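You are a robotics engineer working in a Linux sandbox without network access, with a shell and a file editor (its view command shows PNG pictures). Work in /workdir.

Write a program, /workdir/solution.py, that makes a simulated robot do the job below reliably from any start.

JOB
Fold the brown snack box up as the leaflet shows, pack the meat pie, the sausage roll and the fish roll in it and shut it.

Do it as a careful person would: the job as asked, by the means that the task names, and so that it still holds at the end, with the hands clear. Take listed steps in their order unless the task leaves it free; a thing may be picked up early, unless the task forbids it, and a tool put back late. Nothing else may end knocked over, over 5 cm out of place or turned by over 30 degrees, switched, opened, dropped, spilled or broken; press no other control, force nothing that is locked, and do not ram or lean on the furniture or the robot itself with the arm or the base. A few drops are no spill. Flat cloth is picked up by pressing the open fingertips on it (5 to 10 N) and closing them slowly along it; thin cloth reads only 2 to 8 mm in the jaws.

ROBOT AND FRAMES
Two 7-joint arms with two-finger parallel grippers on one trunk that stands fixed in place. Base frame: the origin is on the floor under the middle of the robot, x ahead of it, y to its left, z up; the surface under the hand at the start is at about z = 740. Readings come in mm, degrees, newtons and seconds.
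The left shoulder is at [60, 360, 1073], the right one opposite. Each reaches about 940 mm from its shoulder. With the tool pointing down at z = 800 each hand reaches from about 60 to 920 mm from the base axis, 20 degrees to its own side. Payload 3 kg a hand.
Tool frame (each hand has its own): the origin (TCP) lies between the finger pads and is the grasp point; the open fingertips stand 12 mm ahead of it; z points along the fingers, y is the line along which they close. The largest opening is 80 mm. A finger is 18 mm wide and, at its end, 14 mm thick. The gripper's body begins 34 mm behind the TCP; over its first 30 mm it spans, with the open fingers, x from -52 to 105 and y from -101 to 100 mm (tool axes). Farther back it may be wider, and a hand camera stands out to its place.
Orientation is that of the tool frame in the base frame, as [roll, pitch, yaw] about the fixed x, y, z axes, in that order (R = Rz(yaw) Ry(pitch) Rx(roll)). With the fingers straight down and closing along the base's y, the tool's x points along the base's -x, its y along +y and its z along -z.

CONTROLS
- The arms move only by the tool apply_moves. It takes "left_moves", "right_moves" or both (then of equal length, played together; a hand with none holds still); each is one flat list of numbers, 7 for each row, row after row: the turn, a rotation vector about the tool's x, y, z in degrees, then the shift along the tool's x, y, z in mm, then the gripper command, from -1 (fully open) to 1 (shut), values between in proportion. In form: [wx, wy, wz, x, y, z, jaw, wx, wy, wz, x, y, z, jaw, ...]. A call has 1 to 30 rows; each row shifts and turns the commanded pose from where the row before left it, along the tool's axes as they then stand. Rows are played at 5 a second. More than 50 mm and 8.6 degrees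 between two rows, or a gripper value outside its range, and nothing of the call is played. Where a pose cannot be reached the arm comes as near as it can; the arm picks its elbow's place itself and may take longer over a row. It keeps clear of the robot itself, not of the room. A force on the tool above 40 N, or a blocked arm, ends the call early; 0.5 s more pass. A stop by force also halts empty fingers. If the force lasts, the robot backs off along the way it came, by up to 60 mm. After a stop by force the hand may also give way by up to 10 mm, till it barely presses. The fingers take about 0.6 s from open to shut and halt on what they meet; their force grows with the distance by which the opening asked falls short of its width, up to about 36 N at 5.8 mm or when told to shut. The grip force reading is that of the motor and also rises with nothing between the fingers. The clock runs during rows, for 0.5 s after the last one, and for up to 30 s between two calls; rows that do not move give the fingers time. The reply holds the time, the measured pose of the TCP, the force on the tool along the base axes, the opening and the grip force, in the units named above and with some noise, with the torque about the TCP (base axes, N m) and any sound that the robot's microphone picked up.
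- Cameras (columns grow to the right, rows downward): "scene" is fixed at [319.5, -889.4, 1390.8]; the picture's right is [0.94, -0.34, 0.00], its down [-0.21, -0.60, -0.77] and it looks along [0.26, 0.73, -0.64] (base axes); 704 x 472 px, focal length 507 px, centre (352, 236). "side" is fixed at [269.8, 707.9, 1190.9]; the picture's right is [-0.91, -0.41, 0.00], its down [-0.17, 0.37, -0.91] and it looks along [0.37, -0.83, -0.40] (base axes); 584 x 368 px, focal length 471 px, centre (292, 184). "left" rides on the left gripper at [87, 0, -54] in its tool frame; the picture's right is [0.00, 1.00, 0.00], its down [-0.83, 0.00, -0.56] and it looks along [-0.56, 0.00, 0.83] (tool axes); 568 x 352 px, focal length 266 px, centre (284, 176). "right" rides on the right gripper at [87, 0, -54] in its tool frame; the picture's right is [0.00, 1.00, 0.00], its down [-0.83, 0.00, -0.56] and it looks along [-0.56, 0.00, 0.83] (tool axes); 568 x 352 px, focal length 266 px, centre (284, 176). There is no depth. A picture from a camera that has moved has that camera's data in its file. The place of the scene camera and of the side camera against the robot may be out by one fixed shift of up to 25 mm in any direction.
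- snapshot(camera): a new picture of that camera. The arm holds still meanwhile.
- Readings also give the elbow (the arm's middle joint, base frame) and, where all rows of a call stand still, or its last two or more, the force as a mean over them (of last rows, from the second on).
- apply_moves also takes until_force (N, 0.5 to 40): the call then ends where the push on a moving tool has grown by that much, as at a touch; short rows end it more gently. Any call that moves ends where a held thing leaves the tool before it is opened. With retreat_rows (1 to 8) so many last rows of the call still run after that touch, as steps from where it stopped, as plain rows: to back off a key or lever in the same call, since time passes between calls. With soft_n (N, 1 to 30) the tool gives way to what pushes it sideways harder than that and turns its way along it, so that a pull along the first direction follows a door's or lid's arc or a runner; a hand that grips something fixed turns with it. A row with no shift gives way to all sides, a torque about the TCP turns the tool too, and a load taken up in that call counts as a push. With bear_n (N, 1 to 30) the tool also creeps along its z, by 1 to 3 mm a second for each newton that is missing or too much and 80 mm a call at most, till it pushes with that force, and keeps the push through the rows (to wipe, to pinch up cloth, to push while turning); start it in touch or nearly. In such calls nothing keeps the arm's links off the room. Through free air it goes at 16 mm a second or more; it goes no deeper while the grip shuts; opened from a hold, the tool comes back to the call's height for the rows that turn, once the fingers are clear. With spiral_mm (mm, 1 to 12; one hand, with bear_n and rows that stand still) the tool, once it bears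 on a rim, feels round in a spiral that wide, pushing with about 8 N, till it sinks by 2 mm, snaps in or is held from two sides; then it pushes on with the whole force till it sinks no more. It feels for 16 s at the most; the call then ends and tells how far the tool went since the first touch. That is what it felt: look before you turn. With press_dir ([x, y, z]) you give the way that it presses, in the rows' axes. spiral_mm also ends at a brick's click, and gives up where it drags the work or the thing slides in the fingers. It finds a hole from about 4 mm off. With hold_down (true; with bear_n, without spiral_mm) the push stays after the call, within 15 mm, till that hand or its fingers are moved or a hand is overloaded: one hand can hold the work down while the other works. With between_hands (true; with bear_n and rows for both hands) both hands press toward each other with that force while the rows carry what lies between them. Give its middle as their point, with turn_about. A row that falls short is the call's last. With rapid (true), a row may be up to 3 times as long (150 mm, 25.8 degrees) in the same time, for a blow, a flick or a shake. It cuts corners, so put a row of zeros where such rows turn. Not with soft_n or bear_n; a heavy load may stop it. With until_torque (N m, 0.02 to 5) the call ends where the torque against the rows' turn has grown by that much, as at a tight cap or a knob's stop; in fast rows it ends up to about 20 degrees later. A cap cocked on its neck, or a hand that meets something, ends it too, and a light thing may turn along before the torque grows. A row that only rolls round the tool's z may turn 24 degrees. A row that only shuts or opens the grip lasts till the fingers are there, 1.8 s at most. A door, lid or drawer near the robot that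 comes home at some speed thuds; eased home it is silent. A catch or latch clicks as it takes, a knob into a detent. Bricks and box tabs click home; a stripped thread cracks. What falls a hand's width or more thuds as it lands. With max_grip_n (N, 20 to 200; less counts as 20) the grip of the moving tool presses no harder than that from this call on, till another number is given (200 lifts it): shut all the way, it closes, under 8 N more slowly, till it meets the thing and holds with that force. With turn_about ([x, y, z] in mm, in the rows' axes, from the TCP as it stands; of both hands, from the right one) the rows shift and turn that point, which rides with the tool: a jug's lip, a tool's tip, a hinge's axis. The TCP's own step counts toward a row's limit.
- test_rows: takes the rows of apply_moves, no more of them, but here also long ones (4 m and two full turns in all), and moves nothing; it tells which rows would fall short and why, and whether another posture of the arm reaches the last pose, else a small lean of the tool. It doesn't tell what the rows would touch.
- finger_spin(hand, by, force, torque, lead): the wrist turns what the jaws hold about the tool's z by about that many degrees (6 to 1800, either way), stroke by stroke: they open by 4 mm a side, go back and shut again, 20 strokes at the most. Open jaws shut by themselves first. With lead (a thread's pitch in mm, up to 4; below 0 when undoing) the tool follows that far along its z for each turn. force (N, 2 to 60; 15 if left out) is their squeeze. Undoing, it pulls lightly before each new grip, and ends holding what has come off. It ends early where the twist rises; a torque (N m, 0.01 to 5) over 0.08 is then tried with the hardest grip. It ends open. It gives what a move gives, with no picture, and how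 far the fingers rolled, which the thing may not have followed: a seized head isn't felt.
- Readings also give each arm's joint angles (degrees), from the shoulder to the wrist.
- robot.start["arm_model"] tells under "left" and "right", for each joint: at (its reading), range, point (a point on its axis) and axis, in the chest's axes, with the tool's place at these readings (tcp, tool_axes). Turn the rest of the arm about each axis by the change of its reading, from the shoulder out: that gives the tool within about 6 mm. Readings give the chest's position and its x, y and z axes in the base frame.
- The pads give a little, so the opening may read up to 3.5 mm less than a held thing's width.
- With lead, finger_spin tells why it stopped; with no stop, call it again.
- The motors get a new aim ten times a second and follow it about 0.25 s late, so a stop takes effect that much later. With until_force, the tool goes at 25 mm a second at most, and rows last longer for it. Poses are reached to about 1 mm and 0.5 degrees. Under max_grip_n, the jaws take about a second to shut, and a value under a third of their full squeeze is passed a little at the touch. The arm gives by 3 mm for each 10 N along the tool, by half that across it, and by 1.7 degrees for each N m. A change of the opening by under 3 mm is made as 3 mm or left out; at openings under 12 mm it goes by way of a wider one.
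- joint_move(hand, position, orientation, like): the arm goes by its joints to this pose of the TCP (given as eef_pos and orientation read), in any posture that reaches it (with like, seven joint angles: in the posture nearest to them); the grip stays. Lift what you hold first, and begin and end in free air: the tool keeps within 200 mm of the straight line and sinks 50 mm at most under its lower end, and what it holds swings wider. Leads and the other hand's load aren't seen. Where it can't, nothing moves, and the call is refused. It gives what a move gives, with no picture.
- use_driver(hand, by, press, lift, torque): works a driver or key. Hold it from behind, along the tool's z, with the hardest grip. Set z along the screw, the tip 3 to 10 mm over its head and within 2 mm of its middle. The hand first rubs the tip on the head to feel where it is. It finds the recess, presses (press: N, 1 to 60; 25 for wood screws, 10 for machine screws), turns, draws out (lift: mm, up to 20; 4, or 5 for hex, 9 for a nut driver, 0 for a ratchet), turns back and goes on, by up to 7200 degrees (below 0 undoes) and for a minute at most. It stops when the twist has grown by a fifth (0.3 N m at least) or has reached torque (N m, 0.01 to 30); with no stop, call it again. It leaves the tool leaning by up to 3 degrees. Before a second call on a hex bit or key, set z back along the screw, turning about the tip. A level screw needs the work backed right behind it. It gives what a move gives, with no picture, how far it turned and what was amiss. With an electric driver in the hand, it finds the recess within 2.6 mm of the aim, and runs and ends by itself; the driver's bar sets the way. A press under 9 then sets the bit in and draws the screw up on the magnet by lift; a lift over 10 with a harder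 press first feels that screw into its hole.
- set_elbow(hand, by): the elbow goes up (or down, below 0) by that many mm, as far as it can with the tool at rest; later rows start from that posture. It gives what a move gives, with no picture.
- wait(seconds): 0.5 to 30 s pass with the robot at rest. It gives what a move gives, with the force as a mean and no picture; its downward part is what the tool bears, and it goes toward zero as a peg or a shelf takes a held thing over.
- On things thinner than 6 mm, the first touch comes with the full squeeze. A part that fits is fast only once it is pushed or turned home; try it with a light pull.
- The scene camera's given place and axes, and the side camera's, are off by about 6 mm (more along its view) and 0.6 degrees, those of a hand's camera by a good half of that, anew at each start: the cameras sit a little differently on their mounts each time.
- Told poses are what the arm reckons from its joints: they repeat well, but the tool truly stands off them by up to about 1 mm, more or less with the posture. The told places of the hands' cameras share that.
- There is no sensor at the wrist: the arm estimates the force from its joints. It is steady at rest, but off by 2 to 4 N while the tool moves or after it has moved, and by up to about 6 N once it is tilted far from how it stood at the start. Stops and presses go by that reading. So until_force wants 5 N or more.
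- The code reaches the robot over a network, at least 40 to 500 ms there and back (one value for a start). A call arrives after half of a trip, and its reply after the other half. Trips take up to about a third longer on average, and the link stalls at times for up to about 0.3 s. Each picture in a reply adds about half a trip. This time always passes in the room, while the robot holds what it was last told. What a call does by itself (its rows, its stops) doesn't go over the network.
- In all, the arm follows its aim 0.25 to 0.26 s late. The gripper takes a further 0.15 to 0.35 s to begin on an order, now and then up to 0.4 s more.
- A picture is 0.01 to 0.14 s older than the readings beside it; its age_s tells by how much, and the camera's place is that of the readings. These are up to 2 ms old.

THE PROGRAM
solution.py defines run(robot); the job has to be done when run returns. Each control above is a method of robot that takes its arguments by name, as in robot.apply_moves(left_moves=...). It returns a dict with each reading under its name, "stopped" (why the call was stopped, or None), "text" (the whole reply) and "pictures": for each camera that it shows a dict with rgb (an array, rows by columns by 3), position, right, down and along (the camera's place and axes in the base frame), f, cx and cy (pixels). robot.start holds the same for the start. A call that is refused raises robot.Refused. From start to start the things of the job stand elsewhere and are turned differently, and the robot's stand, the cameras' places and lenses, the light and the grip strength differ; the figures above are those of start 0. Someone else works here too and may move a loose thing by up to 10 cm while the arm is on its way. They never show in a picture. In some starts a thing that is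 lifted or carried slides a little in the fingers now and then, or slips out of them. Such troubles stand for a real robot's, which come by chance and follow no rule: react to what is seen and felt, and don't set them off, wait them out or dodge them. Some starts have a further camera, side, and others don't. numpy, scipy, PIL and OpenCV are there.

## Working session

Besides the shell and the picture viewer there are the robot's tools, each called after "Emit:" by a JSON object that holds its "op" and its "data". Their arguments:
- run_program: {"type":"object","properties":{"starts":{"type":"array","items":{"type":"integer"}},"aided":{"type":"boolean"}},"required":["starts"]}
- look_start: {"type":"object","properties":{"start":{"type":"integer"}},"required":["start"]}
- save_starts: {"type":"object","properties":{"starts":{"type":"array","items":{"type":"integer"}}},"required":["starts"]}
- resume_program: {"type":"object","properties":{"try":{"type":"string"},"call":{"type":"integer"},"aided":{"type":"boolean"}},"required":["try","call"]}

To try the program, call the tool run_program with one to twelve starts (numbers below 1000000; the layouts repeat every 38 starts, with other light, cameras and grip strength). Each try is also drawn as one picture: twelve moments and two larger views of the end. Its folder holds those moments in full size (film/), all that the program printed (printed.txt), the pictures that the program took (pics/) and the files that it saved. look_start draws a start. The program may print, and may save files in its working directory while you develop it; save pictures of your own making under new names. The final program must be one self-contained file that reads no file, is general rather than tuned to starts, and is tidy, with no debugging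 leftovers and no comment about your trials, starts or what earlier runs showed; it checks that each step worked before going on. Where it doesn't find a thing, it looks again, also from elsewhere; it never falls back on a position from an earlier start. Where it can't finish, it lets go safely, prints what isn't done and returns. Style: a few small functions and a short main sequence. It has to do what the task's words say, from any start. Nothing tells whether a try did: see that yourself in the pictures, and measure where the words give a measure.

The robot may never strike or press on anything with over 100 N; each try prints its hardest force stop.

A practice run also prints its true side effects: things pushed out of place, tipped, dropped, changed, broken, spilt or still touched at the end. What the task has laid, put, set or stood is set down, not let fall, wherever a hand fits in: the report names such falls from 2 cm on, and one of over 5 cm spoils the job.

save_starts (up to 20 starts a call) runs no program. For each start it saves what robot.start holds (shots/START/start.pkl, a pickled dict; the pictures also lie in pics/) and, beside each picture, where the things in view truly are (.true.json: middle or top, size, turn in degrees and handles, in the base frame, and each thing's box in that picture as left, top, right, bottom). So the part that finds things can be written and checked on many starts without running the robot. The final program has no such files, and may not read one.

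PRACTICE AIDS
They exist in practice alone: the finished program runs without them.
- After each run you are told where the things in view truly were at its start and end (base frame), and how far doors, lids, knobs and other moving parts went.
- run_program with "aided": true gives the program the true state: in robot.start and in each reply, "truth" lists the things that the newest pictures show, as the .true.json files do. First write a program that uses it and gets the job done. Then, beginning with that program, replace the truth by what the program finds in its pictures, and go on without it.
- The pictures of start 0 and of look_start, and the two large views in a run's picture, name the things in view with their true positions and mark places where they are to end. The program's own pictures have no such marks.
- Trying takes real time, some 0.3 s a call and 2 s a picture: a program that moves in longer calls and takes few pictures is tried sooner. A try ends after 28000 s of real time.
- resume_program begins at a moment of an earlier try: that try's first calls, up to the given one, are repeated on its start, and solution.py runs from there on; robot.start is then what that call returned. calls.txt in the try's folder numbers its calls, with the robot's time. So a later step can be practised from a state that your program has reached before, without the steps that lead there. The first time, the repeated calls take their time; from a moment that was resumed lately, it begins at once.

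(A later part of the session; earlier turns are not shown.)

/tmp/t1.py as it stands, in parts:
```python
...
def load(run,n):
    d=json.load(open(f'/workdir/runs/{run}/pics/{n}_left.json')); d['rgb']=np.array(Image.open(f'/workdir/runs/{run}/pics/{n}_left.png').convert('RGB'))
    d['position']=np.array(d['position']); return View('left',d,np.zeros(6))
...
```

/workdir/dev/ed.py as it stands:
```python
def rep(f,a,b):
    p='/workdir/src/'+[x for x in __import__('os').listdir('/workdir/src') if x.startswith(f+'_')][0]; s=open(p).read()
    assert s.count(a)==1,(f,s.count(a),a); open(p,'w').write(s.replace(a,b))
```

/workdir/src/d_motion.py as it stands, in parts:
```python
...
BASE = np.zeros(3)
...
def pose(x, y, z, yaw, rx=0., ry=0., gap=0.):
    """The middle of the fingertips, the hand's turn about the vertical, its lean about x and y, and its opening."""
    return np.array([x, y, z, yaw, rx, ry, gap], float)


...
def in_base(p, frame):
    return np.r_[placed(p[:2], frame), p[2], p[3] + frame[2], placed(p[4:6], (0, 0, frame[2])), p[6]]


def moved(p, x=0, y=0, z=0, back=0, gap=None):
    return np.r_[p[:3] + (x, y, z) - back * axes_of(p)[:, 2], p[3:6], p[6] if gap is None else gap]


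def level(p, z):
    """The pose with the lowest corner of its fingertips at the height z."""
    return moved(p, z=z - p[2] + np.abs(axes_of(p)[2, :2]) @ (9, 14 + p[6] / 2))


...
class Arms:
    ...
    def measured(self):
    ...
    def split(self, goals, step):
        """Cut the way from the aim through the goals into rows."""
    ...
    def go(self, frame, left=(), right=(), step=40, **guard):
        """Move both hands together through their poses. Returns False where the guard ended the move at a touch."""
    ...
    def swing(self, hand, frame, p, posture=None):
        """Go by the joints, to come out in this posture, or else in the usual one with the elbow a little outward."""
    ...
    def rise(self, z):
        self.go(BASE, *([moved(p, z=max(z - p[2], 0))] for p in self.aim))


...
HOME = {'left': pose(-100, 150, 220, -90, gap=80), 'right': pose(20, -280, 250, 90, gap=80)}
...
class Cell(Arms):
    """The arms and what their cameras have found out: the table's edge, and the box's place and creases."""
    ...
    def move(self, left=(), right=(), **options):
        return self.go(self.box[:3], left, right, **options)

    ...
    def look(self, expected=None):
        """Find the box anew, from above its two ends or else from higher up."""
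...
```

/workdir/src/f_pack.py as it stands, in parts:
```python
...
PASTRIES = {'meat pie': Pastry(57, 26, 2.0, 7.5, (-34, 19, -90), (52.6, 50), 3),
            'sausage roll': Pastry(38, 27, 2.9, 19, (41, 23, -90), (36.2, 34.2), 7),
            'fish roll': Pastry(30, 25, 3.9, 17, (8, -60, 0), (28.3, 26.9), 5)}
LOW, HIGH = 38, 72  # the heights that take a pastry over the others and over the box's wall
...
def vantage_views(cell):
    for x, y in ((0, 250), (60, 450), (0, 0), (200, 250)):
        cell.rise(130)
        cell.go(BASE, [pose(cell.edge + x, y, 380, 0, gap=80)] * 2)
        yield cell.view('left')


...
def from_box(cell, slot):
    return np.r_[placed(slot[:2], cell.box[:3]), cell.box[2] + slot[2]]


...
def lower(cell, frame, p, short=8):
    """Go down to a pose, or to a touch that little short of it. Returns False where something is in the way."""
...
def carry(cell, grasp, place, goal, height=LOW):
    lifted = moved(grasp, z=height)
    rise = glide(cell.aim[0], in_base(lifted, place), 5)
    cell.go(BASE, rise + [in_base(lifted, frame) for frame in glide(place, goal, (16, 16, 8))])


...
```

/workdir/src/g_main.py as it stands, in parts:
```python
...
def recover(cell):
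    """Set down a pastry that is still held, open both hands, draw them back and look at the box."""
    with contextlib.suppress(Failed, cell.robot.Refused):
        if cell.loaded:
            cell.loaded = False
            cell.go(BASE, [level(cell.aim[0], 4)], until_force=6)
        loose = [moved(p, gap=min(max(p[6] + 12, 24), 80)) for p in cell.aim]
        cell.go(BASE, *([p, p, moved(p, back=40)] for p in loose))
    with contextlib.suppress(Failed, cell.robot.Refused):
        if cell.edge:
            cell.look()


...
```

```bash
cd /workdir; sed -n 335,375p runs/138_start156/calls.txt | tr '\n' ';'; echo; python - <<'E'
from PIL import Image, ImageDraw
import json,glob
fs=sorted(glob.glob('runs/138_start156/pics/*_left.png'))[-14:]
ims=[]
for f in fs:
    im=Image.open(f).convert('RGB')
    j=json.load(open(f[:-4]+'.json'))
    print(f[-12:], j.get('position'), [round(v,2) for v in j.get('along')])
    im=im.resize((355,220),Image.LANCZOS); ImageDraw.Draw(im).text((2,2),f[-12:],fill=(255,255,0)); ims.append(im)
for f in sorted(glob.glob('runs/138_start156/film/*.png'))[-2:]:
    ims.append(Image.open(f).convert('RGB').resize((355,220),Image.LANCZOS)); print(f)
W=Image.new('RGB',(355*4,220*4))
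for i,im in enumerate(ims): W.paste(im,((i%4)*355,(i//4)*220))
W.save('dev/t.png')
E
```

```text
335 777.0 s apply_moves;336 777.2 s snapshot;337 781.6 s apply_moves;338 781.8 s snapshot;339 783.4 s apply_moves;340 785.2 s apply_moves;341 785.5 s snapshot;342 788.2 s apply_moves;343 789.5 s apply_moves;344 791.0 s apply_moves;345 792.5 s apply_moves;346 792.8 s snapshot;347 794.5 s apply_moves;348 794.7 s snapshot;349 796.7 s apply_moves;350 796.9 s snapshot;351 803.9 s apply_moves;352 805.5 s apply_moves;353 805.7 s snapshot;354 812.0 s apply_moves;355 814.4 s apply_moves;356 816.2 s apply_moves;357 817.6 s apply_moves;358 820.9 s apply_moves;359 825.2 s joint_move;360 826.2 s joint_move;361 826.5 s snapshot;362 826.9 s snapshot;363 829.0 s apply_moves;364 832.4 s apply_moves;365 832.6 s snapshot;366 833.9 s apply_moves;367 837.2 s apply_moves;368 838.2 s joint_move;369 839.2 s joint_move;370 839.5 s snapshot;371 839.9 s snapshot;372 844.3 s apply_moves;373 845.6 s apply_moves;374 852.4 s apply_moves;375 854.6 s apply_moves;
371_left.png [575.2, 234.2, 847.0] [0.01, -0.56, -0.83]
377_left.png [575.9, 88.0, 955.5] [0.01, -0.56, -0.83]
380_left.png [458.4, -83.5, 955.1] [0.56, 0.01, -0.83]
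383_left.png [343.0, 251.1, 1184.2] [0.56, -0.0, -0.83]
386_left.png [797.5, 376.8, 955.4] [-0.34, -0.45, -0.83]
389_left.png [797.9, 373.5, 847.3] [-0.34, -0.45, -0.83]
394_left.png [798.1, 373.6, 808.2] [-0.34, -0.45, -0.83]
396_left.png [797.7, 373.9, 826.4] [-0.34, -0.45, -0.83]
398_left.png [797.9, 373.7, 826.7] [-0.34, -0.45, -0.83]
401_left.png [456.0, 146.5, 844.4] [0.57, 0.0, -0.82]
410_left.png [433.1, 213.0, 1024.8] [0.01, -0.56, -0.83]
414_left.png [458.1, -83.2, 954.9] [0.56, 0.0, -0.83]
419_left.png [433.8, 213.1, 1025.0] [0.0, -0.56, -0.83]
438_left.png [433.8, 214.2, 1025.0] [0.0, -0.56, -0.83]
runs/138_start156/film/10_825s.png
runs/138_start156/film/11_891s.png
```

View /workdir/dev/t.png

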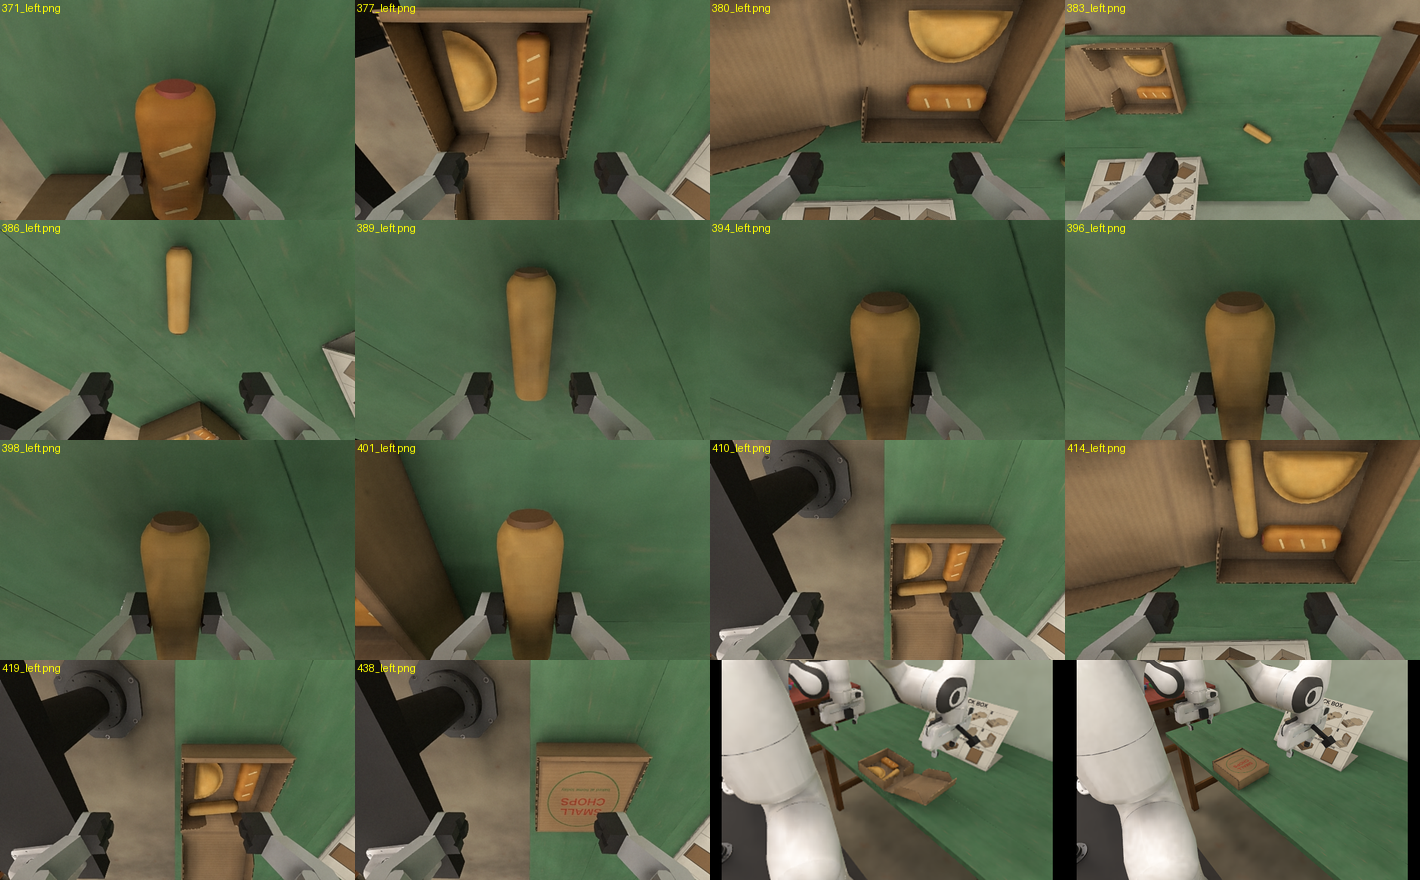

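```bash
cd /workdir; cat > dev/xpost.py <<'E'
def run(robot):
    cell=Cell(robot); cell.edge=430; cell.box[:3]=(535,-21,0)
    print([j['range'] for j in robot.start['arm_model']['left']['joints']] if 'joints' in robot.start['arm_model']['left'] else robot.start['arm_model']['left'].get('range'))
    q=lambda: ','.join(str(int(v)) for v in cell.reading['left_joint angles'])
    def home():
        cell.rise(130); cell.move([HOME['left']],[pose(20, -420, 250, 90, gap=80)]); cell.swing('left',BASE,cell.aim[0].copy())
    def one(kind, place, mode):
        place=np.array(place,float); slot=from_box(cell,PASTRIES[kind].slot); o=[]
        try:
            cell.go(slot,[pose(0,0,150,0,gap=80)]*2); cell.go(BASE,[pose(cell.edge,250,380,0,gap=80)]*2); o.append(q())
            if mode: cell.swing('left',BASE,cell.aim[0].copy())
            cell.go(place,[pose(0,0,150,0,gap=80)]*2+[pose(0,0,100,0,gap=80)]+[pose(0,0,36,0,gap=80)]*3); o.append(q())
            g=pose(0,0,4,0,gap=80); halt=from_box(cell,(PASTRIES[kind].slot[0],170,PASTRIES[kind].slot[2]))
            carry(cell,g,place,halt); carry(cell,g,halt,slot,HIGH); o.append(q())
            cell.go(slot,[pose(0,0,34 if kind!='fish roll' else 8,0,gap=80)]*2,step=12); o.append(q())
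        except Failed as e: o.append(str(e)[-70:]+q())
        print(mode,kind[:4],place,' | '.join(o)); cell.rise(130)
    cell.rise(250)
    y=robot.start['truth'] and [t for t in robot.start['truth'] if t['name']=='brown snack box'][0]['centre'][1]
    if abs(y+110)<5:
        for mode in (0,1):
            home()
            for k,p in zip(PASTRIES,((535,250,-90),(632,383,-113),(744,303,-128))): one(k,p,mode)
    elif abs(y+34)<5:
        home()
        for p in ((820,350,-130),(450,300,-130),(450,500,40),(800,250,40),(600,600,-90)): one('fish roll',p,1)
    else:
        home()
        for k,p in (('meat pie',(820,350,40)),('meat pie',(450,300,-130)),('sausage roll',(450,500,40)),('sausage roll',(800,250,-130)),('fish roll',(540,250,-90))): one(k,p,1)
E
python mk.py extra=dev/xpost.py; python - <<'E'
import pickle,glob
s=pickle.load(open(glob.glob('/workdir/shots/*/start.pkl')[0],'rb')); print(s['arm_model']['left'])
E
```

```text
1349 lines
{'at': [20.09, 3.94, 6.03, 129.01, -0.55, 47.04, 26.48], 'range': [[-164.0, 164.0], [-99.0, 99.0], [-164.0, 164.0], [6.0, 174.0], [-164.0, 164.0], [-33.0, 179.0], [-209.0, 119.0]], 'point': [[60.0, 360.0, 0.0], [60.0, 360.0, 0.0], [80.4, 352.5, 315.3], [154.3, 316.3, 309.6], [456.6, 166.5, 108.5], [456.6, 166.5, 108.5], [535.4, 127.2, 1.5]], 'axis': [[0.0, 0.0, -1.0], [0.3436, 0.9391, 0.0], [-0.0646, 0.0236, -0.9976], [0.4401, 0.8979, -0.0072], [-0.6553, 0.3266, 0.6811], [0.446, 0.8951, -0.0002], [-0.0004, 0.0004, 1.0]], 'slides': [False, False, False, False, False, False, False], 'tcp': [535.4, 127.2, -98.5], 'tool_axes': [[-1.0, 0.0, -0.0004], [0.0, 1.0, -0.0004], [0.0004, -0.0004, -1.0]]}
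```

Emit:
{"op": "run_program", "data": {"starts": [4,9,10], "aided": true}}

```text
start 4: the program ran to its end; ended at 178 s after 54 calls; force stops 0; side effects: none; picture: runs/139_start4/film.png
truly, at the start (base frame, mm): brown snack box middle [623.0, -110.0, 741.0], turned 149.0 degrees; meat pie middle [535.0, 237.0, 753.0], turned -112.0 degrees; brown snack box inside top [622.0, -112.0, 743.0], turned 149.0 degrees; sausage roll middle [632.0, 382.0, 753.0], turned -113.0 degrees; fish roll middle [744.0, 303.0, 752.0], turned -128.0 degrees; brown snack box right side middle [522.0, -49.0, 741.0], turned to 0.0 degrees (shut 90.0, open 0.0); brown snack box right back ear middle [459.0, -153.0, 741.0], turned to 0.0 degrees (shut 90.0, open 0.0); brown snack box back wall middle [559.0, -215.0, 741.0], turned to -0.0 degrees (shut 90.0, open 0.0); brown snack box right front ear middle [586.0, 56.0, 741.0], turned to -0.0 degrees (shut 90.0, open 0.0); brown snack box front wall middle [688.0, -5.0, 741.0], turned to -0.0 degrees (shut 90.0, open 0.0); brown snack box left side middle [724.0, -172.0, 741.0], turned to -0.0 degrees (shut 90.0, open 0.0); brown snack box left back ear middle [660.0, -276.0, 741.0], turned to 0.0 degrees (shut 90.0, open 0.0); brown snack box wall top middle [703.0, 20.0, 741.0], turned to -0.0 degrees (shut 90.0, open 0.0); brown snack box right lid wing middle [403.0, -263.0, 741.0], turned to 0.0 degrees (shut 90.0, open 0.0); brown snack box lid middle [497.0, -316.0, 741.0], turned to -0.0 degrees (shut 90.0, open 0.0); brown snack box inner wall middle [718.0, 46.0, 741.0], turned to -0.0 degrees (shut 90.0, open 0.0)
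truly, at the end (base frame, mm): brown snack box middle [623.0, -110.0, 741.0], turned 149.0 degrees; meat pie middle [535.0, 237.0, 753.0], turned -112.0 degrees; brown snack box inside top [622.0, -112.0, 743.0], turned 149.0 degrees; sausage roll middle [632.0, 382.0, 753.0], turned -113.0 degrees; fish roll middle [744.0, 303.0, 752.0], turned -128.0 degrees; brown snack box right side middle [522.0, -49.0, 741.0], turned to 0.0 degrees (shut 90.0, open 0.0); brown snack box right back ear middle [459.0, -153.0, 741.0], turned to 0.0 degrees (shut 90.0, open 0.0); brown snack box back wall middle [559.0, -215.0, 741.0], turned to -0.0 degrees (shut 90.0, open 0.0); brown snack box right front ear middle [586.0, 56.0, 741.0], turned to -0.0 degrees (shut 90.0, open 0.0); brown snack box front wall middle [688.0, -5.0, 741.0], turned to -0.0 degrees (shut 90.0, open 0.0); brown snack box wall top middle [703.0, 20.0, 741.0], turned to -0.0 degrees (shut 90.0, open 0.0); brown snack box left side middle [724.0, -172.0, 741.0], turned to -0.0 degrees (shut 90.0, open 0.0); brown snack box inner wall middle [718.0, 46.0, 741.0], turned to -0.0 degrees (shut 90.0, open 0.0); brown snack box left back ear middle [660.0, -276.0, 741.0], turned to 0.0 degrees (shut 90.0, open 0.0); brown snack box right lid wing middle [403.0, -263.0, 741.0], turned to 0.0 degrees (shut 90.0, open 0.0); brown snack box left lid wing middle [588.0, -375.0, 741.0], turned to 0.0 degrees (shut 90.0, open 0.0)
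truly, parts that move: brown snack box right side turns from 90 (shut) to 0 (open) degrees: 0 at the start, 0 to 0 on the way, 0 at the end; brown snack box right back ear turns from 90 (shut) to 0 (open) degrees: 0 at the start, 0 to 0 on the way, 0 at the end; brown snack box back wall turns from 90 (shut) to 0 (open) degrees: -0 at the start, -0 to -0 on the way, -0 at the end; brown snack box right front ear turns from 90 (shut) to 0 (open) degrees: -0 at the start, -0 to -0 on the way, -0 at the end; brown snack box front wall turns from 90 (shut) to 0 (open) degrees: -0 at the start, -0 to -0 on the way, -0 at the end; brown snack box left side turns from 90 (shut) to 0 (open) degrees: -0 at the start, -0 to -0 on the way, -0 at the end; brown snack box left back ear turns from 90 (shut) to 0 (open) degrees: 0 at the start, 0 to 0 on the way, 0 at the end; brown snack box wall top turns from 90 (shut) to 0 (open) degrees: -0 at the start, -0 to -0 on the way, -0 at the end
[[-164.0, 164.0], [-99.0, 99.0], [-164.0, 164.0], [6.0, 174.0], [-164.0, 164.0], [-33.0, 179.0], [-209.0, 119.0]]
0 meat [535. 250. -90.] -3,-32,16,139,9,71,8 | 5,22,6,138,-7,18,-71 | 27,26,11,122,-10,31,-43 | 28,32,10,121,-12,27,-42
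0 saus [ 632.  383. -113.] 10,-31,5,140,2,71,13 | 6,31,-8,121,9,27,-121 | 43,33,-9,109,8,37,-60 | 43,38,-9,108,10,33,-62
0 fish [ 744.  303. -128.] 55,-37,-32,139,-19,74,34 | 33,53,-33,91,37,47,-143 | 86,53,-51,99,51,53,13 | 82,59,-46,96,55,49,11
1 meat [535. 250. -90.] -3,-32,16,139,9,71,8 | 8,22,4,138,-5,18,-72 | 31,26,8,122,-7,31,-45 | 31,31,7,121,-8,26,-44
1 saus [ 632.  383. -113.] 16,-31,0,140,0,70,16 | -1,31,0,121,1,27,-116 | 35,33,0,109,0,37,-55 | 35,38,0,108,0,33,-55
1 fish [ 744.  303. -128.] 45,-34,-23,139,-13,72,29 | -2,46,7,93,-8,40,-118 | 54,37,-13,102,12,40,34 | 53,45,-11,100,13,35,33

start 9: the program ran to its end; ended at 138 s after 47 calls; force stops 0; side effects: none; picture: runs/139_start9/film.png
truly, at the start (base frame, mm): brown snack box middle [593.0, -34.0, 741.0], turned -176.0 degrees; meat pie middle [476.0, 369.0, 753.0], turned 4.0 degrees; brown snack box inside top [593.0, -36.0, 743.0], turned -176.0 degrees; sausage roll middle [702.0, 378.0, 753.0], turned -8.0 degrees; fish roll middle [612.0, 264.0, 752.0], turned 41.0 degrees; brown snack box left back ear middle [719.0, -149.0, 741.0], turned to 0.0 degrees (shut 90.0, open 0.0); brown snack box back wall middle [601.0, -157.0, 741.0], turned to -0.0 degrees (shut 90.0, open 0.0); brown snack box left side middle [711.0, -26.0, 741.0], turned to 0.0 degrees (shut 90.0, open 0.0); brown snack box left lid wing middle [717.0, -271.0, 741.0], turned to 0.0 degrees (shut 90.0, open 0.0); brown snack box lid middle [609.0, -275.0, 741.0], turned to 0.0 degrees (shut 90.0, open 0.0); brown snack box right back ear middle [483.0, -165.0, 741.0], turned to 0.0 degrees (shut 90.0, open 0.0); leaflet middle [952.0, -94.0, 873.0], turned -97.0 degrees; brown snack box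 right side middle [475.0, -42.0, 741.0], turned to 0.0 degrees (shut 90.0, open 0.0); brown snack box left front ear middle [702.0, 96.0, 741.0], turned to -0.0 degrees (shut 90.0, open 0.0); brown snack box front wall middle [584.0, 89.0, 741.0], turned to -0.0 degrees (shut 90.0, open 0.0); brown snack box inner wall middle [580.0, 148.0, 741.0], turned to -0.0 degrees (shut 90.0, open 0.0)
truly, at the end (base frame, mm): brown snack box middle [593.0, -34.0, 741.0], turned -176.0 degrees; meat pie middle [476.0, 369.0, 753.0], turned 4.0 degrees; brown snack box inside top [593.0, -36.0, 743.0], turned -176.0 degrees; sausage roll middle [702.0, 378.0, 753.0], turned -8.0 degrees; fish roll middle [612.0, 264.0, 752.0], turned 41.0 degrees; brown snack box right side middle [475.0, -42.0, 741.0], turned to 0.0 degrees (shut 90.0, open 0.0); brown snack box back wall middle [601.0, -157.0, 741.0], turned to -0.0 degrees (shut 90.0, open 0.0); brown snack box right back ear middle [483.0, -165.0, 741.0], turned to 0.0 degrees (shut 90.0, open 0.0); brown snack box front wall middle [584.0, 89.0, 741.0], turned to -0.0 degrees (shut 90.0, open 0.0); brown snack box left side middle [711.0, -26.0, 741.0], turned to 0.0 degrees (shut 90.0, open 0.0); brown snack box right front ear middle [467.0, 80.0, 741.0], turned to -0.0 degrees (shut 90.0, open 0.0); brown snack box left back ear middle [719.0, -149.0, 741.0], turned to 0.0 degrees (shut 90.0, open 0.0); brown snack box wall top middle [582.0, 119.0, 741.0], turned to -0.0 degrees (shut 90.0, open 0.0); brown snack box lid middle [609.0, -275.0, 741.0], turned to 0.0 degrees (shut 90.0, open 0.0); brown snack box right lid wing middle [502.0, -286.0, 741.0], turned to 0.0 degrees (shut 90.0, open 0.0); brown snack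 box inner wall middle [580.0, 148.0, 741.0], turned to -0.0 degrees (shut 90.0, open 0.0)
truly, parts that move: brown snack box left back ear turns from 90 (shut) to 0 (open) degrees: 0 at the start, 0 to 0 on the way, 0 at the end; brown snack box back wall turns from 90 (shut) to 0 (open) degrees: -0 at the start, -0 to -0 on the way, -0 at the end; brown snack box left side turns from 90 (shut) to 0 (open) degrees: 0 at the start, 0 to 0 on the way, 0 at the end; brown snack box left lid wing turns from 90 (shut) to 0 (open) degrees: 0 at the start, 0 to 0 on the way, 0 at the end; brown snack box lid turns from 90 (shut) to 0 (open) degrees: 0 at the start, 0 to 0 on the way, 0 at the end; brown snack box right back ear turns from 90 (shut) to 0 (open) degrees: 0 at the start, 0 to 0 on the way, 0 at the end; brown snack box right side turns from 90 (shut) to 0 (open) degrees: 0 at the start, 0 to 0 on the way, 0 at the end; brown snack box left front ear turns from 90 (shut) to 0 (open) degrees: -0 at the start, -0 to -0 on the way, -0 at the end
[[-164.0, 164.0], [-99.0, 99.0], [-164.0, 164.0], [6.0, 174.0], [-164.0, 164.0], [-33.0, 179.0], [-209.0, 119.0]]
1 fish [ 820.  350. -130.] 8,-31,7,140,3,71,12 | -2,60,4,66,-5,53,-126 | 57,38,-15,102,15,41,32 | 56,46,-14,100,18,35,30
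1 fish [ 450.  300. -130.] 49,-35,-27,139,-16,73,31 | 18,14,-7,155,10,10,-128 | 68,41,-29,101,27,44,25 | 65,49,-24,99,30,38,24
1 fish [450. 500.  40.] 62,-40,-37,138,-23,76,38 | -19,16,0,152,0,11,19 | 29,38,14,102,-13,40,50 | 31,46,12,100,-14,35,51
1 fish [800. 250.  40.] 12,-31,3,140,2,70,14 | 2,57,8,72,-9,51,52 | 23,39,20,102,-18,41,53 | 25,47,18,99,-22,36,56
1 fish [600. 600. -90.] 4,-31,10,140,5,71,11 | -12,34,-10,117,12,29,-122 | 62,39,-21,102,20,41,29 | 60,47,-19,99,24,36,27

start 10: the program ran to its end; ended at 130 s after 46 calls; force stops 0; side effects: none; picture: runs/139_start10/film.png
truly, at the start (base frame, mm): brown snack box middle [720.0, -16.0, 741.0], turned -173.0 degrees; meat pie middle [531.0, 339.0, 753.0], turned 15.0 degrees; brown snack box inside top [720.0, -18.0, 743.0], turned -173.0 degrees; sausage roll middle [646.0, 388.0, 753.0], turned -81.0 degrees; fish roll middle [711.0, 264.0, 752.0], turned 174.0 degrees; brown snack box right back ear middle [618.0, -152.0, 741.0], turned to 0.0 degrees (shut 90.0, open 0.0); brown snack box back wall middle [735.0, -138.0, 741.0], turned to -0.0 degrees (shut 90.0, open 0.0); brown snack box right side middle [603.0, -31.0, 741.0], turned to 0.0 degrees (shut 90.0, open 0.0); brown snack box right lid wing middle [644.0, -272.0, 741.0], turned to 0.0 degrees (shut 90.0, open 0.0); brown snack box lid middle [750.0, -255.0, 741.0], turned to 0.0 degrees (shut 90.0, open 0.0); brown snack box left back ear middle [852.0, -122.0, 741.0], turned to 0.0 degrees (shut 90.0, open 0.0); brown snack box left lid wing middle [858.0, -245.0, 741.0], turned to 0.0 degrees (shut 90.0, open 0.0); brown snack box left side middle [837.0, -1.0, 741.0], turned to 0.0 degrees (shut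 90.0, open 0.0); brown snack box right front ear middle [587.0, 91.0, 741.0], turned to -0.0 degrees (shut 90.0, open 0.0); brown snack box inner wall middle [697.0, 165.0, 741.0], turned to -0.0 degrees (shut 90.0, open 0.0); brown snack box lid flap middle [765.0, -368.0, 741.0], turned to 0.0 degrees (shut 90.0, open 0.0)
truly, at the end (base frame, mm): brown snack box middle [720.0, -16.0, 741.0], turned -173.0 degrees; meat pie middle [531.0, 339.0, 753.0], turned 15.0 degrees; brown snack box inside top [720.0, -18.0, 743.0], turned -173.0 degrees; sausage roll middle [646.0, 388.0, 753.0], turned -81.0 degrees; fish roll middle [711.0, 264.0, 752.0], turned 174.0 degrees; brown snack box right side middle [603.0, -31.0, 741.0], turned to 0.0 degrees (shut 90.0, open 0.0); brown snack box right back ear middle [618.0, -152.0, 741.0], turned to 0.0 degrees (shut 90.0, open 0.0); brown snack box right front ear middle [587.0, 91.0, 741.0], turned to -0.0 degrees (shut 90.0, open 0.0); brown snack box back wall middle [735.0, -138.0, 741.0], turned to -0.0 degrees (shut 90.0, open 0.0); brown snack box right lid wing middle [644.0, -272.0, 741.0], turned to 0.0 degrees (shut 90.0, open 0.0); brown snack box front wall middle [704.0, 106.0, 741.0], turned to -0.0 degrees (shut 90.0, open 0.0); brown snack box wall top middle [700.0, 136.0, 741.0], turned to -0.0 degrees (shut 90.0, open 0.0); brown snack box lid middle [750.0, -255.0, 741.0], turned to 0.0 degrees (shut 90.0, open 0.0); brown snack box inner wall middle [697.0, 165.0, 741.0], turned to -0.0 degrees (shut 90.0, open 0.0); brown snack box left side middle [837.0, -1.0, 741.0], turned to 0.0 degrees (shut 90.0, open 0.0); brown snack box lid flap middle [765.0, -368.0, 741.0], turned to 0.0 degrees (shut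 90.0, open 0.0)
truly, parts that move: brown snack box right back ear turns from 90 (shut) to 0 (open) degrees: 0 at the start, 0 to 0 on the way, 0 at the end; brown snack box back wall turns from 90 (shut) to 0 (open) degrees: -0 at the start, -0 to -0 on the way, -0 at the end; brown snack box right side turns from 90 (shut) to 0 (open) degrees: 0 at the start, 0 to 0 on the way, 0 at the end; brown snack box right lid wing turns from 90 (shut) to 0 (open) degrees: 0 at the start, 0 to 0 on the way, 0 at the end; brown snack box lid turns from 90 (shut) to 0 (open) degrees: 0 at the start, 0 to 0 on the way, 0 at the end; brown snack box left back ear turns from 90 (shut) to 0 (open) degrees: 0 at the start, 0 to 0 on the way, 0 at the end; brown snack box left lid wing turns from 90 (shut) to 0 (open) degrees: 0 at the start, 0 to 0 on the way, 0 at the end; brown snack box left side turns from 90 (shut) to 0 (open) degrees: 0 at the start, 0 to 0 on the way, 0 at the end
[[-164.0, 164.0], [-99.0, 99.0], [-164.0, 164.0], [6.0, 174.0], [-164.0, 164.0], [-33.0, 179.0], [-209.0, 119.0]]
1 meat [820. 350.  40.] -3,-32,16,139,9,71,8 | -2,60,4,66,-5,53,43 | 2,32,36,121,-33,36,-28 | 5,37,32,119,-37,32,-25
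1 meat [ 450.  300. -130.] -22,-37,31,139,19,74,-1 | 18,14,-7,155,8,10,-127 | 52,26,-12,122,10,32,-58 | 51,32,-10,121,12,27,-59
1 saus [450. 500.  40.] 39,-33,-19,139,-11,72,26 | -19,16,0,152,0,11,20 | 6,38,29,108,-28,41,-37 | 8,43,27,107,-30,37,-35
1 saus [ 800.  250. -130.] -13,-34,25,139,15,72,2 | 0,58,12,71,-13,51,-115 | 26,33,8,109,-7,37,-50 | 26,38,7,108,-8,33,-50
1 fish [540. 250. -90.] 33,-32,-14,139,-8,71,23 | 8,23,3,137,-4,19,-74 | 51,37,-10,102,9,40,36 | 50,45,-8,100,10,34,35
```

```bash
cd /workdir; python - <<'E'
from PIL import Image, ImageDraw
import json,glob
fs=sorted(glob.glob('runs/138_start168/pics/*_left.png'))
J={f:json.load(open(f[:-4]+'.json')) for f in fs}
print(' '.join(f"{f[-12:-9]}:{J[f]['position'][2]:.0f}" for f in fs))
print(' '.join(f"{l.split()[0]}:{l.split()[1]}{l.split()[3][0]}" for l in list(open('runs/138_start168/calls.txt'))[130:215]))
E
```

```text
000:1091 006:1185 013:1025 021:1025 029:1026 034:1185 037:955 040:847 044:955 048:847 054:808 057:826 059:826 067:1184 070:954 074:846 079:808 082:826 084:826 092:1184 095:954 098:847 104:808 107:826 109:826 118:1185 129:1026 143:1025 153:1025 165:1025 178:1025 189:1025 202:1025 223:1025 245:1025 257:1025 268:1026 295:1025 304:1025 318:1025 333:1025 343:1025 361:1025 371:1025 386:1025 401:1025 410:1026 414:955 417:1186 419:955 422:848 426:808 429:826 431:826 433:845 439:955 442:954 445:1186 447:956 450:848 456:808 458:827 465:809 467:827 469:827 471:846 477:957 480:957 483:1186 486:955 489:848 494:808 496:827 503:809 505:827 512:809 514:827 522:808 524:827 531:809 533:827 535:827 543:808 545:826 547:827 556:1026 561:956 564:1186 566:955 569:847 574:808 576:826 578:826 580:846 585:955 591:1025 609:1024
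131:279.4j 132:280.8j 133:281.2s 134:282.0s 135:287.5a 136:290.2a 137:293.0a 138:298.9a 139:301.6a 140:303.2a 141:306.8a 142:308.3j 143:309.5j 144:310.0s 145:310.7s 146:316.2a 147:318.9a 148:326.0a 149:332.0a 150:333.7a 151:337.2a 152:338.6j 153:339.8j 154:340.2s 155:340.9s 156:346.2a 157:349.0a 158:356.1a 159:363.1a 160:366.9a 161:368.7a 162:372.2a 163:373.5j 164:374.8j 165:375.2s 166:376.0s 167:379.4a 168:382.4a 169:385.2a 170:387.6a 171:394.6a 172:398.2a 173:399.9a 174:403.9a 175:406.6a 176:409.3a 177:416.3a 178:419.9a 179:421.7a 180:423.6a 181:427.1a 182:428.5j 183:429.8j 184:430.5s 185:431.2s 186:434.3a 187:437.3a 188:440.1a 189:442.9a 190:449.8a 191:453.5a 192:455.3a 193:459.8a 194:462.6a 195:465.4a 196:472.3a 197:475.9a 198:477.6a 199:479.4a 200:483.2a 201:484.4j 202:486.3j 203:486.8s 204:487.4s 205:492.7a 206:495.5a 207:502.5a 208:508.1a 209:511.5a 210:513.4a 211:517.0a 212:518.4j 213:519.7j 214:520.2s 215:521.0s
```

```bash
cd /workdir; python - <<'E'
exec(open('/workdir/dev/ed.py').read())
rep('f','''        cell.go(BASE, [pose(cell.edge + x, y, 380, 0, gap=80)] * 2)
''','''        cell.go(BASE, [pose(cell.edge + x, y, 380, 0, gap=80)] * 2)
        cell.swing('left', BASE, cell.aim[0])  # or the elbow sinks further with each round
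''')
rep('g','''    with contextlib.suppress(Failed, cell.robot.Refused):
        if cell.loaded:
            cell.loaded = False
            cell.go(BASE, [level(cell.aim[0], 4)], until_force=6)
        loose = [moved(p, gap=min(max(p[6] + 12, 24), 80)) for p in cell.aim]
        cell.go(BASE, *([p, p, moved(p, back=40)] for p in loose))
    with contextlib.suppress(Failed, cell.robot.Refused):
        if cell.edge:
            cell.look()
''','''    if_possible = contextlib.suppress(Failed, cell.robot.Refused)
    if cell.loaded:
        cell.loaded = False
        with if_possible:
            cell.robot.set_elbow(hand='left', by=200)  # with a sunken elbow the hand cannot get down
        with if_possible:
            lower(cell, BASE, level(cell.aim[0], 4), 21)
    with if_possible:
        loose = [moved(p, gap=min(max(p[6] + 12, 24), 80)) for p in cell.aim]
        cell.go(BASE, *([p, p, moved(p, back=40)] for p in loose))
    with if_possible:
        if cell.edge:
            cell.look()
''')
E
cat > dev/xpost.py <<'E'
def run(robot):
    cell=Cell(robot); cell.edge=430; cell.box[:3]=(535,-21,0)
    q=lambda: ','.join(str(int(v)) for v in cell.reading['left_joint angles'])
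    cell.rise(250); cell.move([HOME['left']],[pose(20, -420, 250, 90, gap=80)])
    for cell.edge in (385,480):
        for v in vantage_views(cell): print(cell.edge,q(),cell.reading['clock'])
    p=in_base(pose(8,-60,76,0,gap=29),cell.box[:3]); cell.go(BASE,[moved(p,z=150)])
    cell.swing('left',BASE,moved(p,z=150),(130,80,-70,100,70,80,0)); cell.go(BASE,[p]); print(q(),cell.reading['left_elbow'])
    r=robot.set_elbow(hand='left',by=200); cell.reading=r; print(q(),r['left_elbow'],r['left_opening'],r['clock'],r['stopped'],(cell.measured()-cell.aim)[0])
    cell.loaded=True; cell.edge=None; recover(cell); print(q(),cell.aim[0],(cell.measured()-cell.aim)[0])
E
python mk.py extra=dev/xpost.py
```

```text
1335 lines
```

Emit:
{"op": "run_program", "data": {"starts": [9], "aided": true}}

```text
start 9: the program ran to its end; ended at 58 s after 41 calls; force stops 0; side effects: none; picture: runs/140_start9/film.png
truly, at the start (base frame, mm): brown snack box middle [593.0, -34.0, 741.0], turned -176.0 degrees; meat pie middle [476.0, 369.0, 753.0], turned 4.0 degrees; brown snack box inside top [593.0, -36.0, 743.0], turned -176.0 degrees; sausage roll middle [702.0, 378.0, 753.0], turned -8.0 degrees; fish roll middle [612.0, 264.0, 752.0], turned 41.0 degrees; brown snack box left back ear middle [719.0, -149.0, 741.0], turned to 0.0 degrees (shut 90.0, open 0.0); brown snack box back wall middle [601.0, -157.0, 741.0], turned to -0.0 degrees (shut 90.0, open 0.0); brown snack box left side middle [711.0, -26.0, 741.0], turned to 0.0 degrees (shut 90.0, open 0.0); brown snack box left lid wing middle [717.0, -271.0, 741.0], turned to 0.0 degrees (shut 90.0, open 0.0); brown snack box lid middle [609.0, -275.0, 741.0], turned to 0.0 degrees (shut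 90.0, open 0.0); brown snack box right back ear middle [483.0, -165.0, 741.0], turned to 0.0 degrees (shut 90.0, open 0.0); leaflet middle [952.0, -94.0, 873.0], turned -97.0 degrees; brown snack box right side middle [475.0, -42.0, 741.0], turned to 0.0 degrees (shut 90.0, open 0.0); brown snack box left front ear middle [702.0, 96.0, 741.0], turned to -0.0 degrees (shut 90.0, open 0.0); brown snack box front wall middle [584.0, 89.0, 741.0], turned to -0.0 degrees (shut 90.0, open 0.0); brown snack box inner wall middle [580.0, 148.0, 741.0], turned to -0.0 degrees (shut 90.0, open 0.0)
truly, at the end (base frame, mm): brown snack box middle [593.0, -34.0, 741.0], turned -176.0 degrees; meat pie middle [476.0, 369.0, 753.0], turned 4.0 degrees; brown snack box inside top [593.0, -36.0, 743.0], turned -176.0 degrees; sausage roll middle [702.0, 378.0, 753.0], turned -8.0 degrees; fish roll middle [612.0, 264.0, 752.0], turned 41.0 degrees; brown snack box right side middle [475.0, -42.0, 741.0], turned to 0.0 degrees (shut 90.0, open 0.0); brown snack box back wall middle [601.0, -157.0, 741.0], turned to -0.0 degrees (shut 90.0, open 0.0); brown snack box right back ear middle [483.0, -165.0, 741.0], turned to 0.0 degrees (shut 90.0, open 0.0); brown snack box front wall middle [584.0, 89.0, 741.0], turned to -0.0 degrees (shut 90.0, open 0.0); brown snack box left side middle [711.0, -26.0, 741.0], turned to 0.0 degrees (shut 90.0, open 0.0); brown snack box right front ear middle [467.0, 80.0, 741.0], turned to -0.0 degrees (shut 90.0, open 0.0); brown snack box left back ear middle [719.0, -149.0, 741.0], turned to 0.0 degrees (shut 90.0, open 0.0); brown snack box wall top middle [582.0, 119.0, 741.0], turned to -0.0 degrees (shut 90.0, open 0.0); brown snack box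 lid middle [609.0, -275.0, 741.0], turned to 0.0 degrees (shut 90.0, open 0.0); brown snack box right lid wing middle [502.0, -286.0, 741.0], turned to 0.0 degrees (shut 90.0, open 0.0); brown snack box inner wall middle [580.0, 148.0, 741.0], turned to -0.0 degrees (shut 90.0, open 0.0)
truly, parts that move: brown snack box left back ear turns from 90 (shut) to 0 (open) degrees: 0 at the start, 0 to 0 on the way, 0 at the end; brown snack box back wall turns from 90 (shut) to 0 (open) degrees: -0 at the start, -0 to -0 on the way, -0 at the end; brown snack box left side turns from 90 (shut) to 0 (open) degrees: 0 at the start, 0 to 0 on the way, 0 at the end; brown snack box left lid wing turns from 90 (shut) to 0 (open) degrees: 0 at the start, 0 to 0 on the way, 0 at the end; brown snack box lid turns from 90 (shut) to 0 (open) degrees: 0 at the start, 0 to 0 on the way, 0 at the end; brown snack box right back ear turns from 90 (shut) to 0 (open) degrees: 0 at the start, 0 to 0 on the way, 0 at the end; brown snack box right side turns from 90 (shut) to 0 (open) degrees: 0 at the start, 0 to 0 on the way, 0 at the end; brown snack box left front ear turns from 90 (shut) to 0 (open) degrees: -0 at the start, -0 to -0 on the way, -0 at the end
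385 12,-39,5,145,3,73,15 9.2
385 -23,-29,8,138,4,70,-17 13.5
385 36,-13,11,124,2,69,45 19.6
385 6,-4,4,114,0,69,11 24.3
480 4,-22,8,132,3,69,11 27.3
480 -22,-12,11,123,2,69,-12 31.4
480 25,-1,15,111,0,70,40 37.2
480 -1,13,13,93,-3,74,12 41.9
98,73,-72,97,75,71,5 [95.1, 42.1, 1138.0]
55,38,-14,102,13,40,34 [221.9, 158.9, 1273.0] 28.8 51.8 None [-0.1 -0.7  0.3 -0.1 -0.  -0.1  0. ]
54,41,-12,102,14,37,33 [543. -81.  44.   0.   0.   0.  41.] [-0.5 -0.4  0.4 -0.1 -0.1 -0.1  0. ]
```

```bash
cd /workdir; python mk.py final; awk 'length>120' solution.py | wc -l; diff dev/solution_138.py solution.py; cp -r src dev/src_bak_141; cp solution.py dev/solution_141.py
```

```text
1230 lines
0
844a845
>         cell.swing('left', BASE, cell.aim[0])  # or the elbow sinks further with each round
1207,1210c1208,1215
<     with contextlib.suppress(Failed, cell.robot.Refused):
<         if cell.loaded:
<             cell.loaded = False
<             cell.go(BASE, [level(cell.aim[0], 4)], until_force=6)
---
>     if_possible = contextlib.suppress(Failed, cell.robot.Refused)
>     if cell.loaded:
>         cell.loaded = False
>         with if_possible:
>             cell.robot.set_elbow(hand='left', by=200)  # with a sunken elbow the hand cannot get down
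>         with if_possible:
>             lower(cell, BASE, level(cell.aim[0], 4), 21)
>     with if_possible:
1213c1218
<     with contextlib.suppress(Failed, cell.robot.Refused):
---
>     with if_possible:
```

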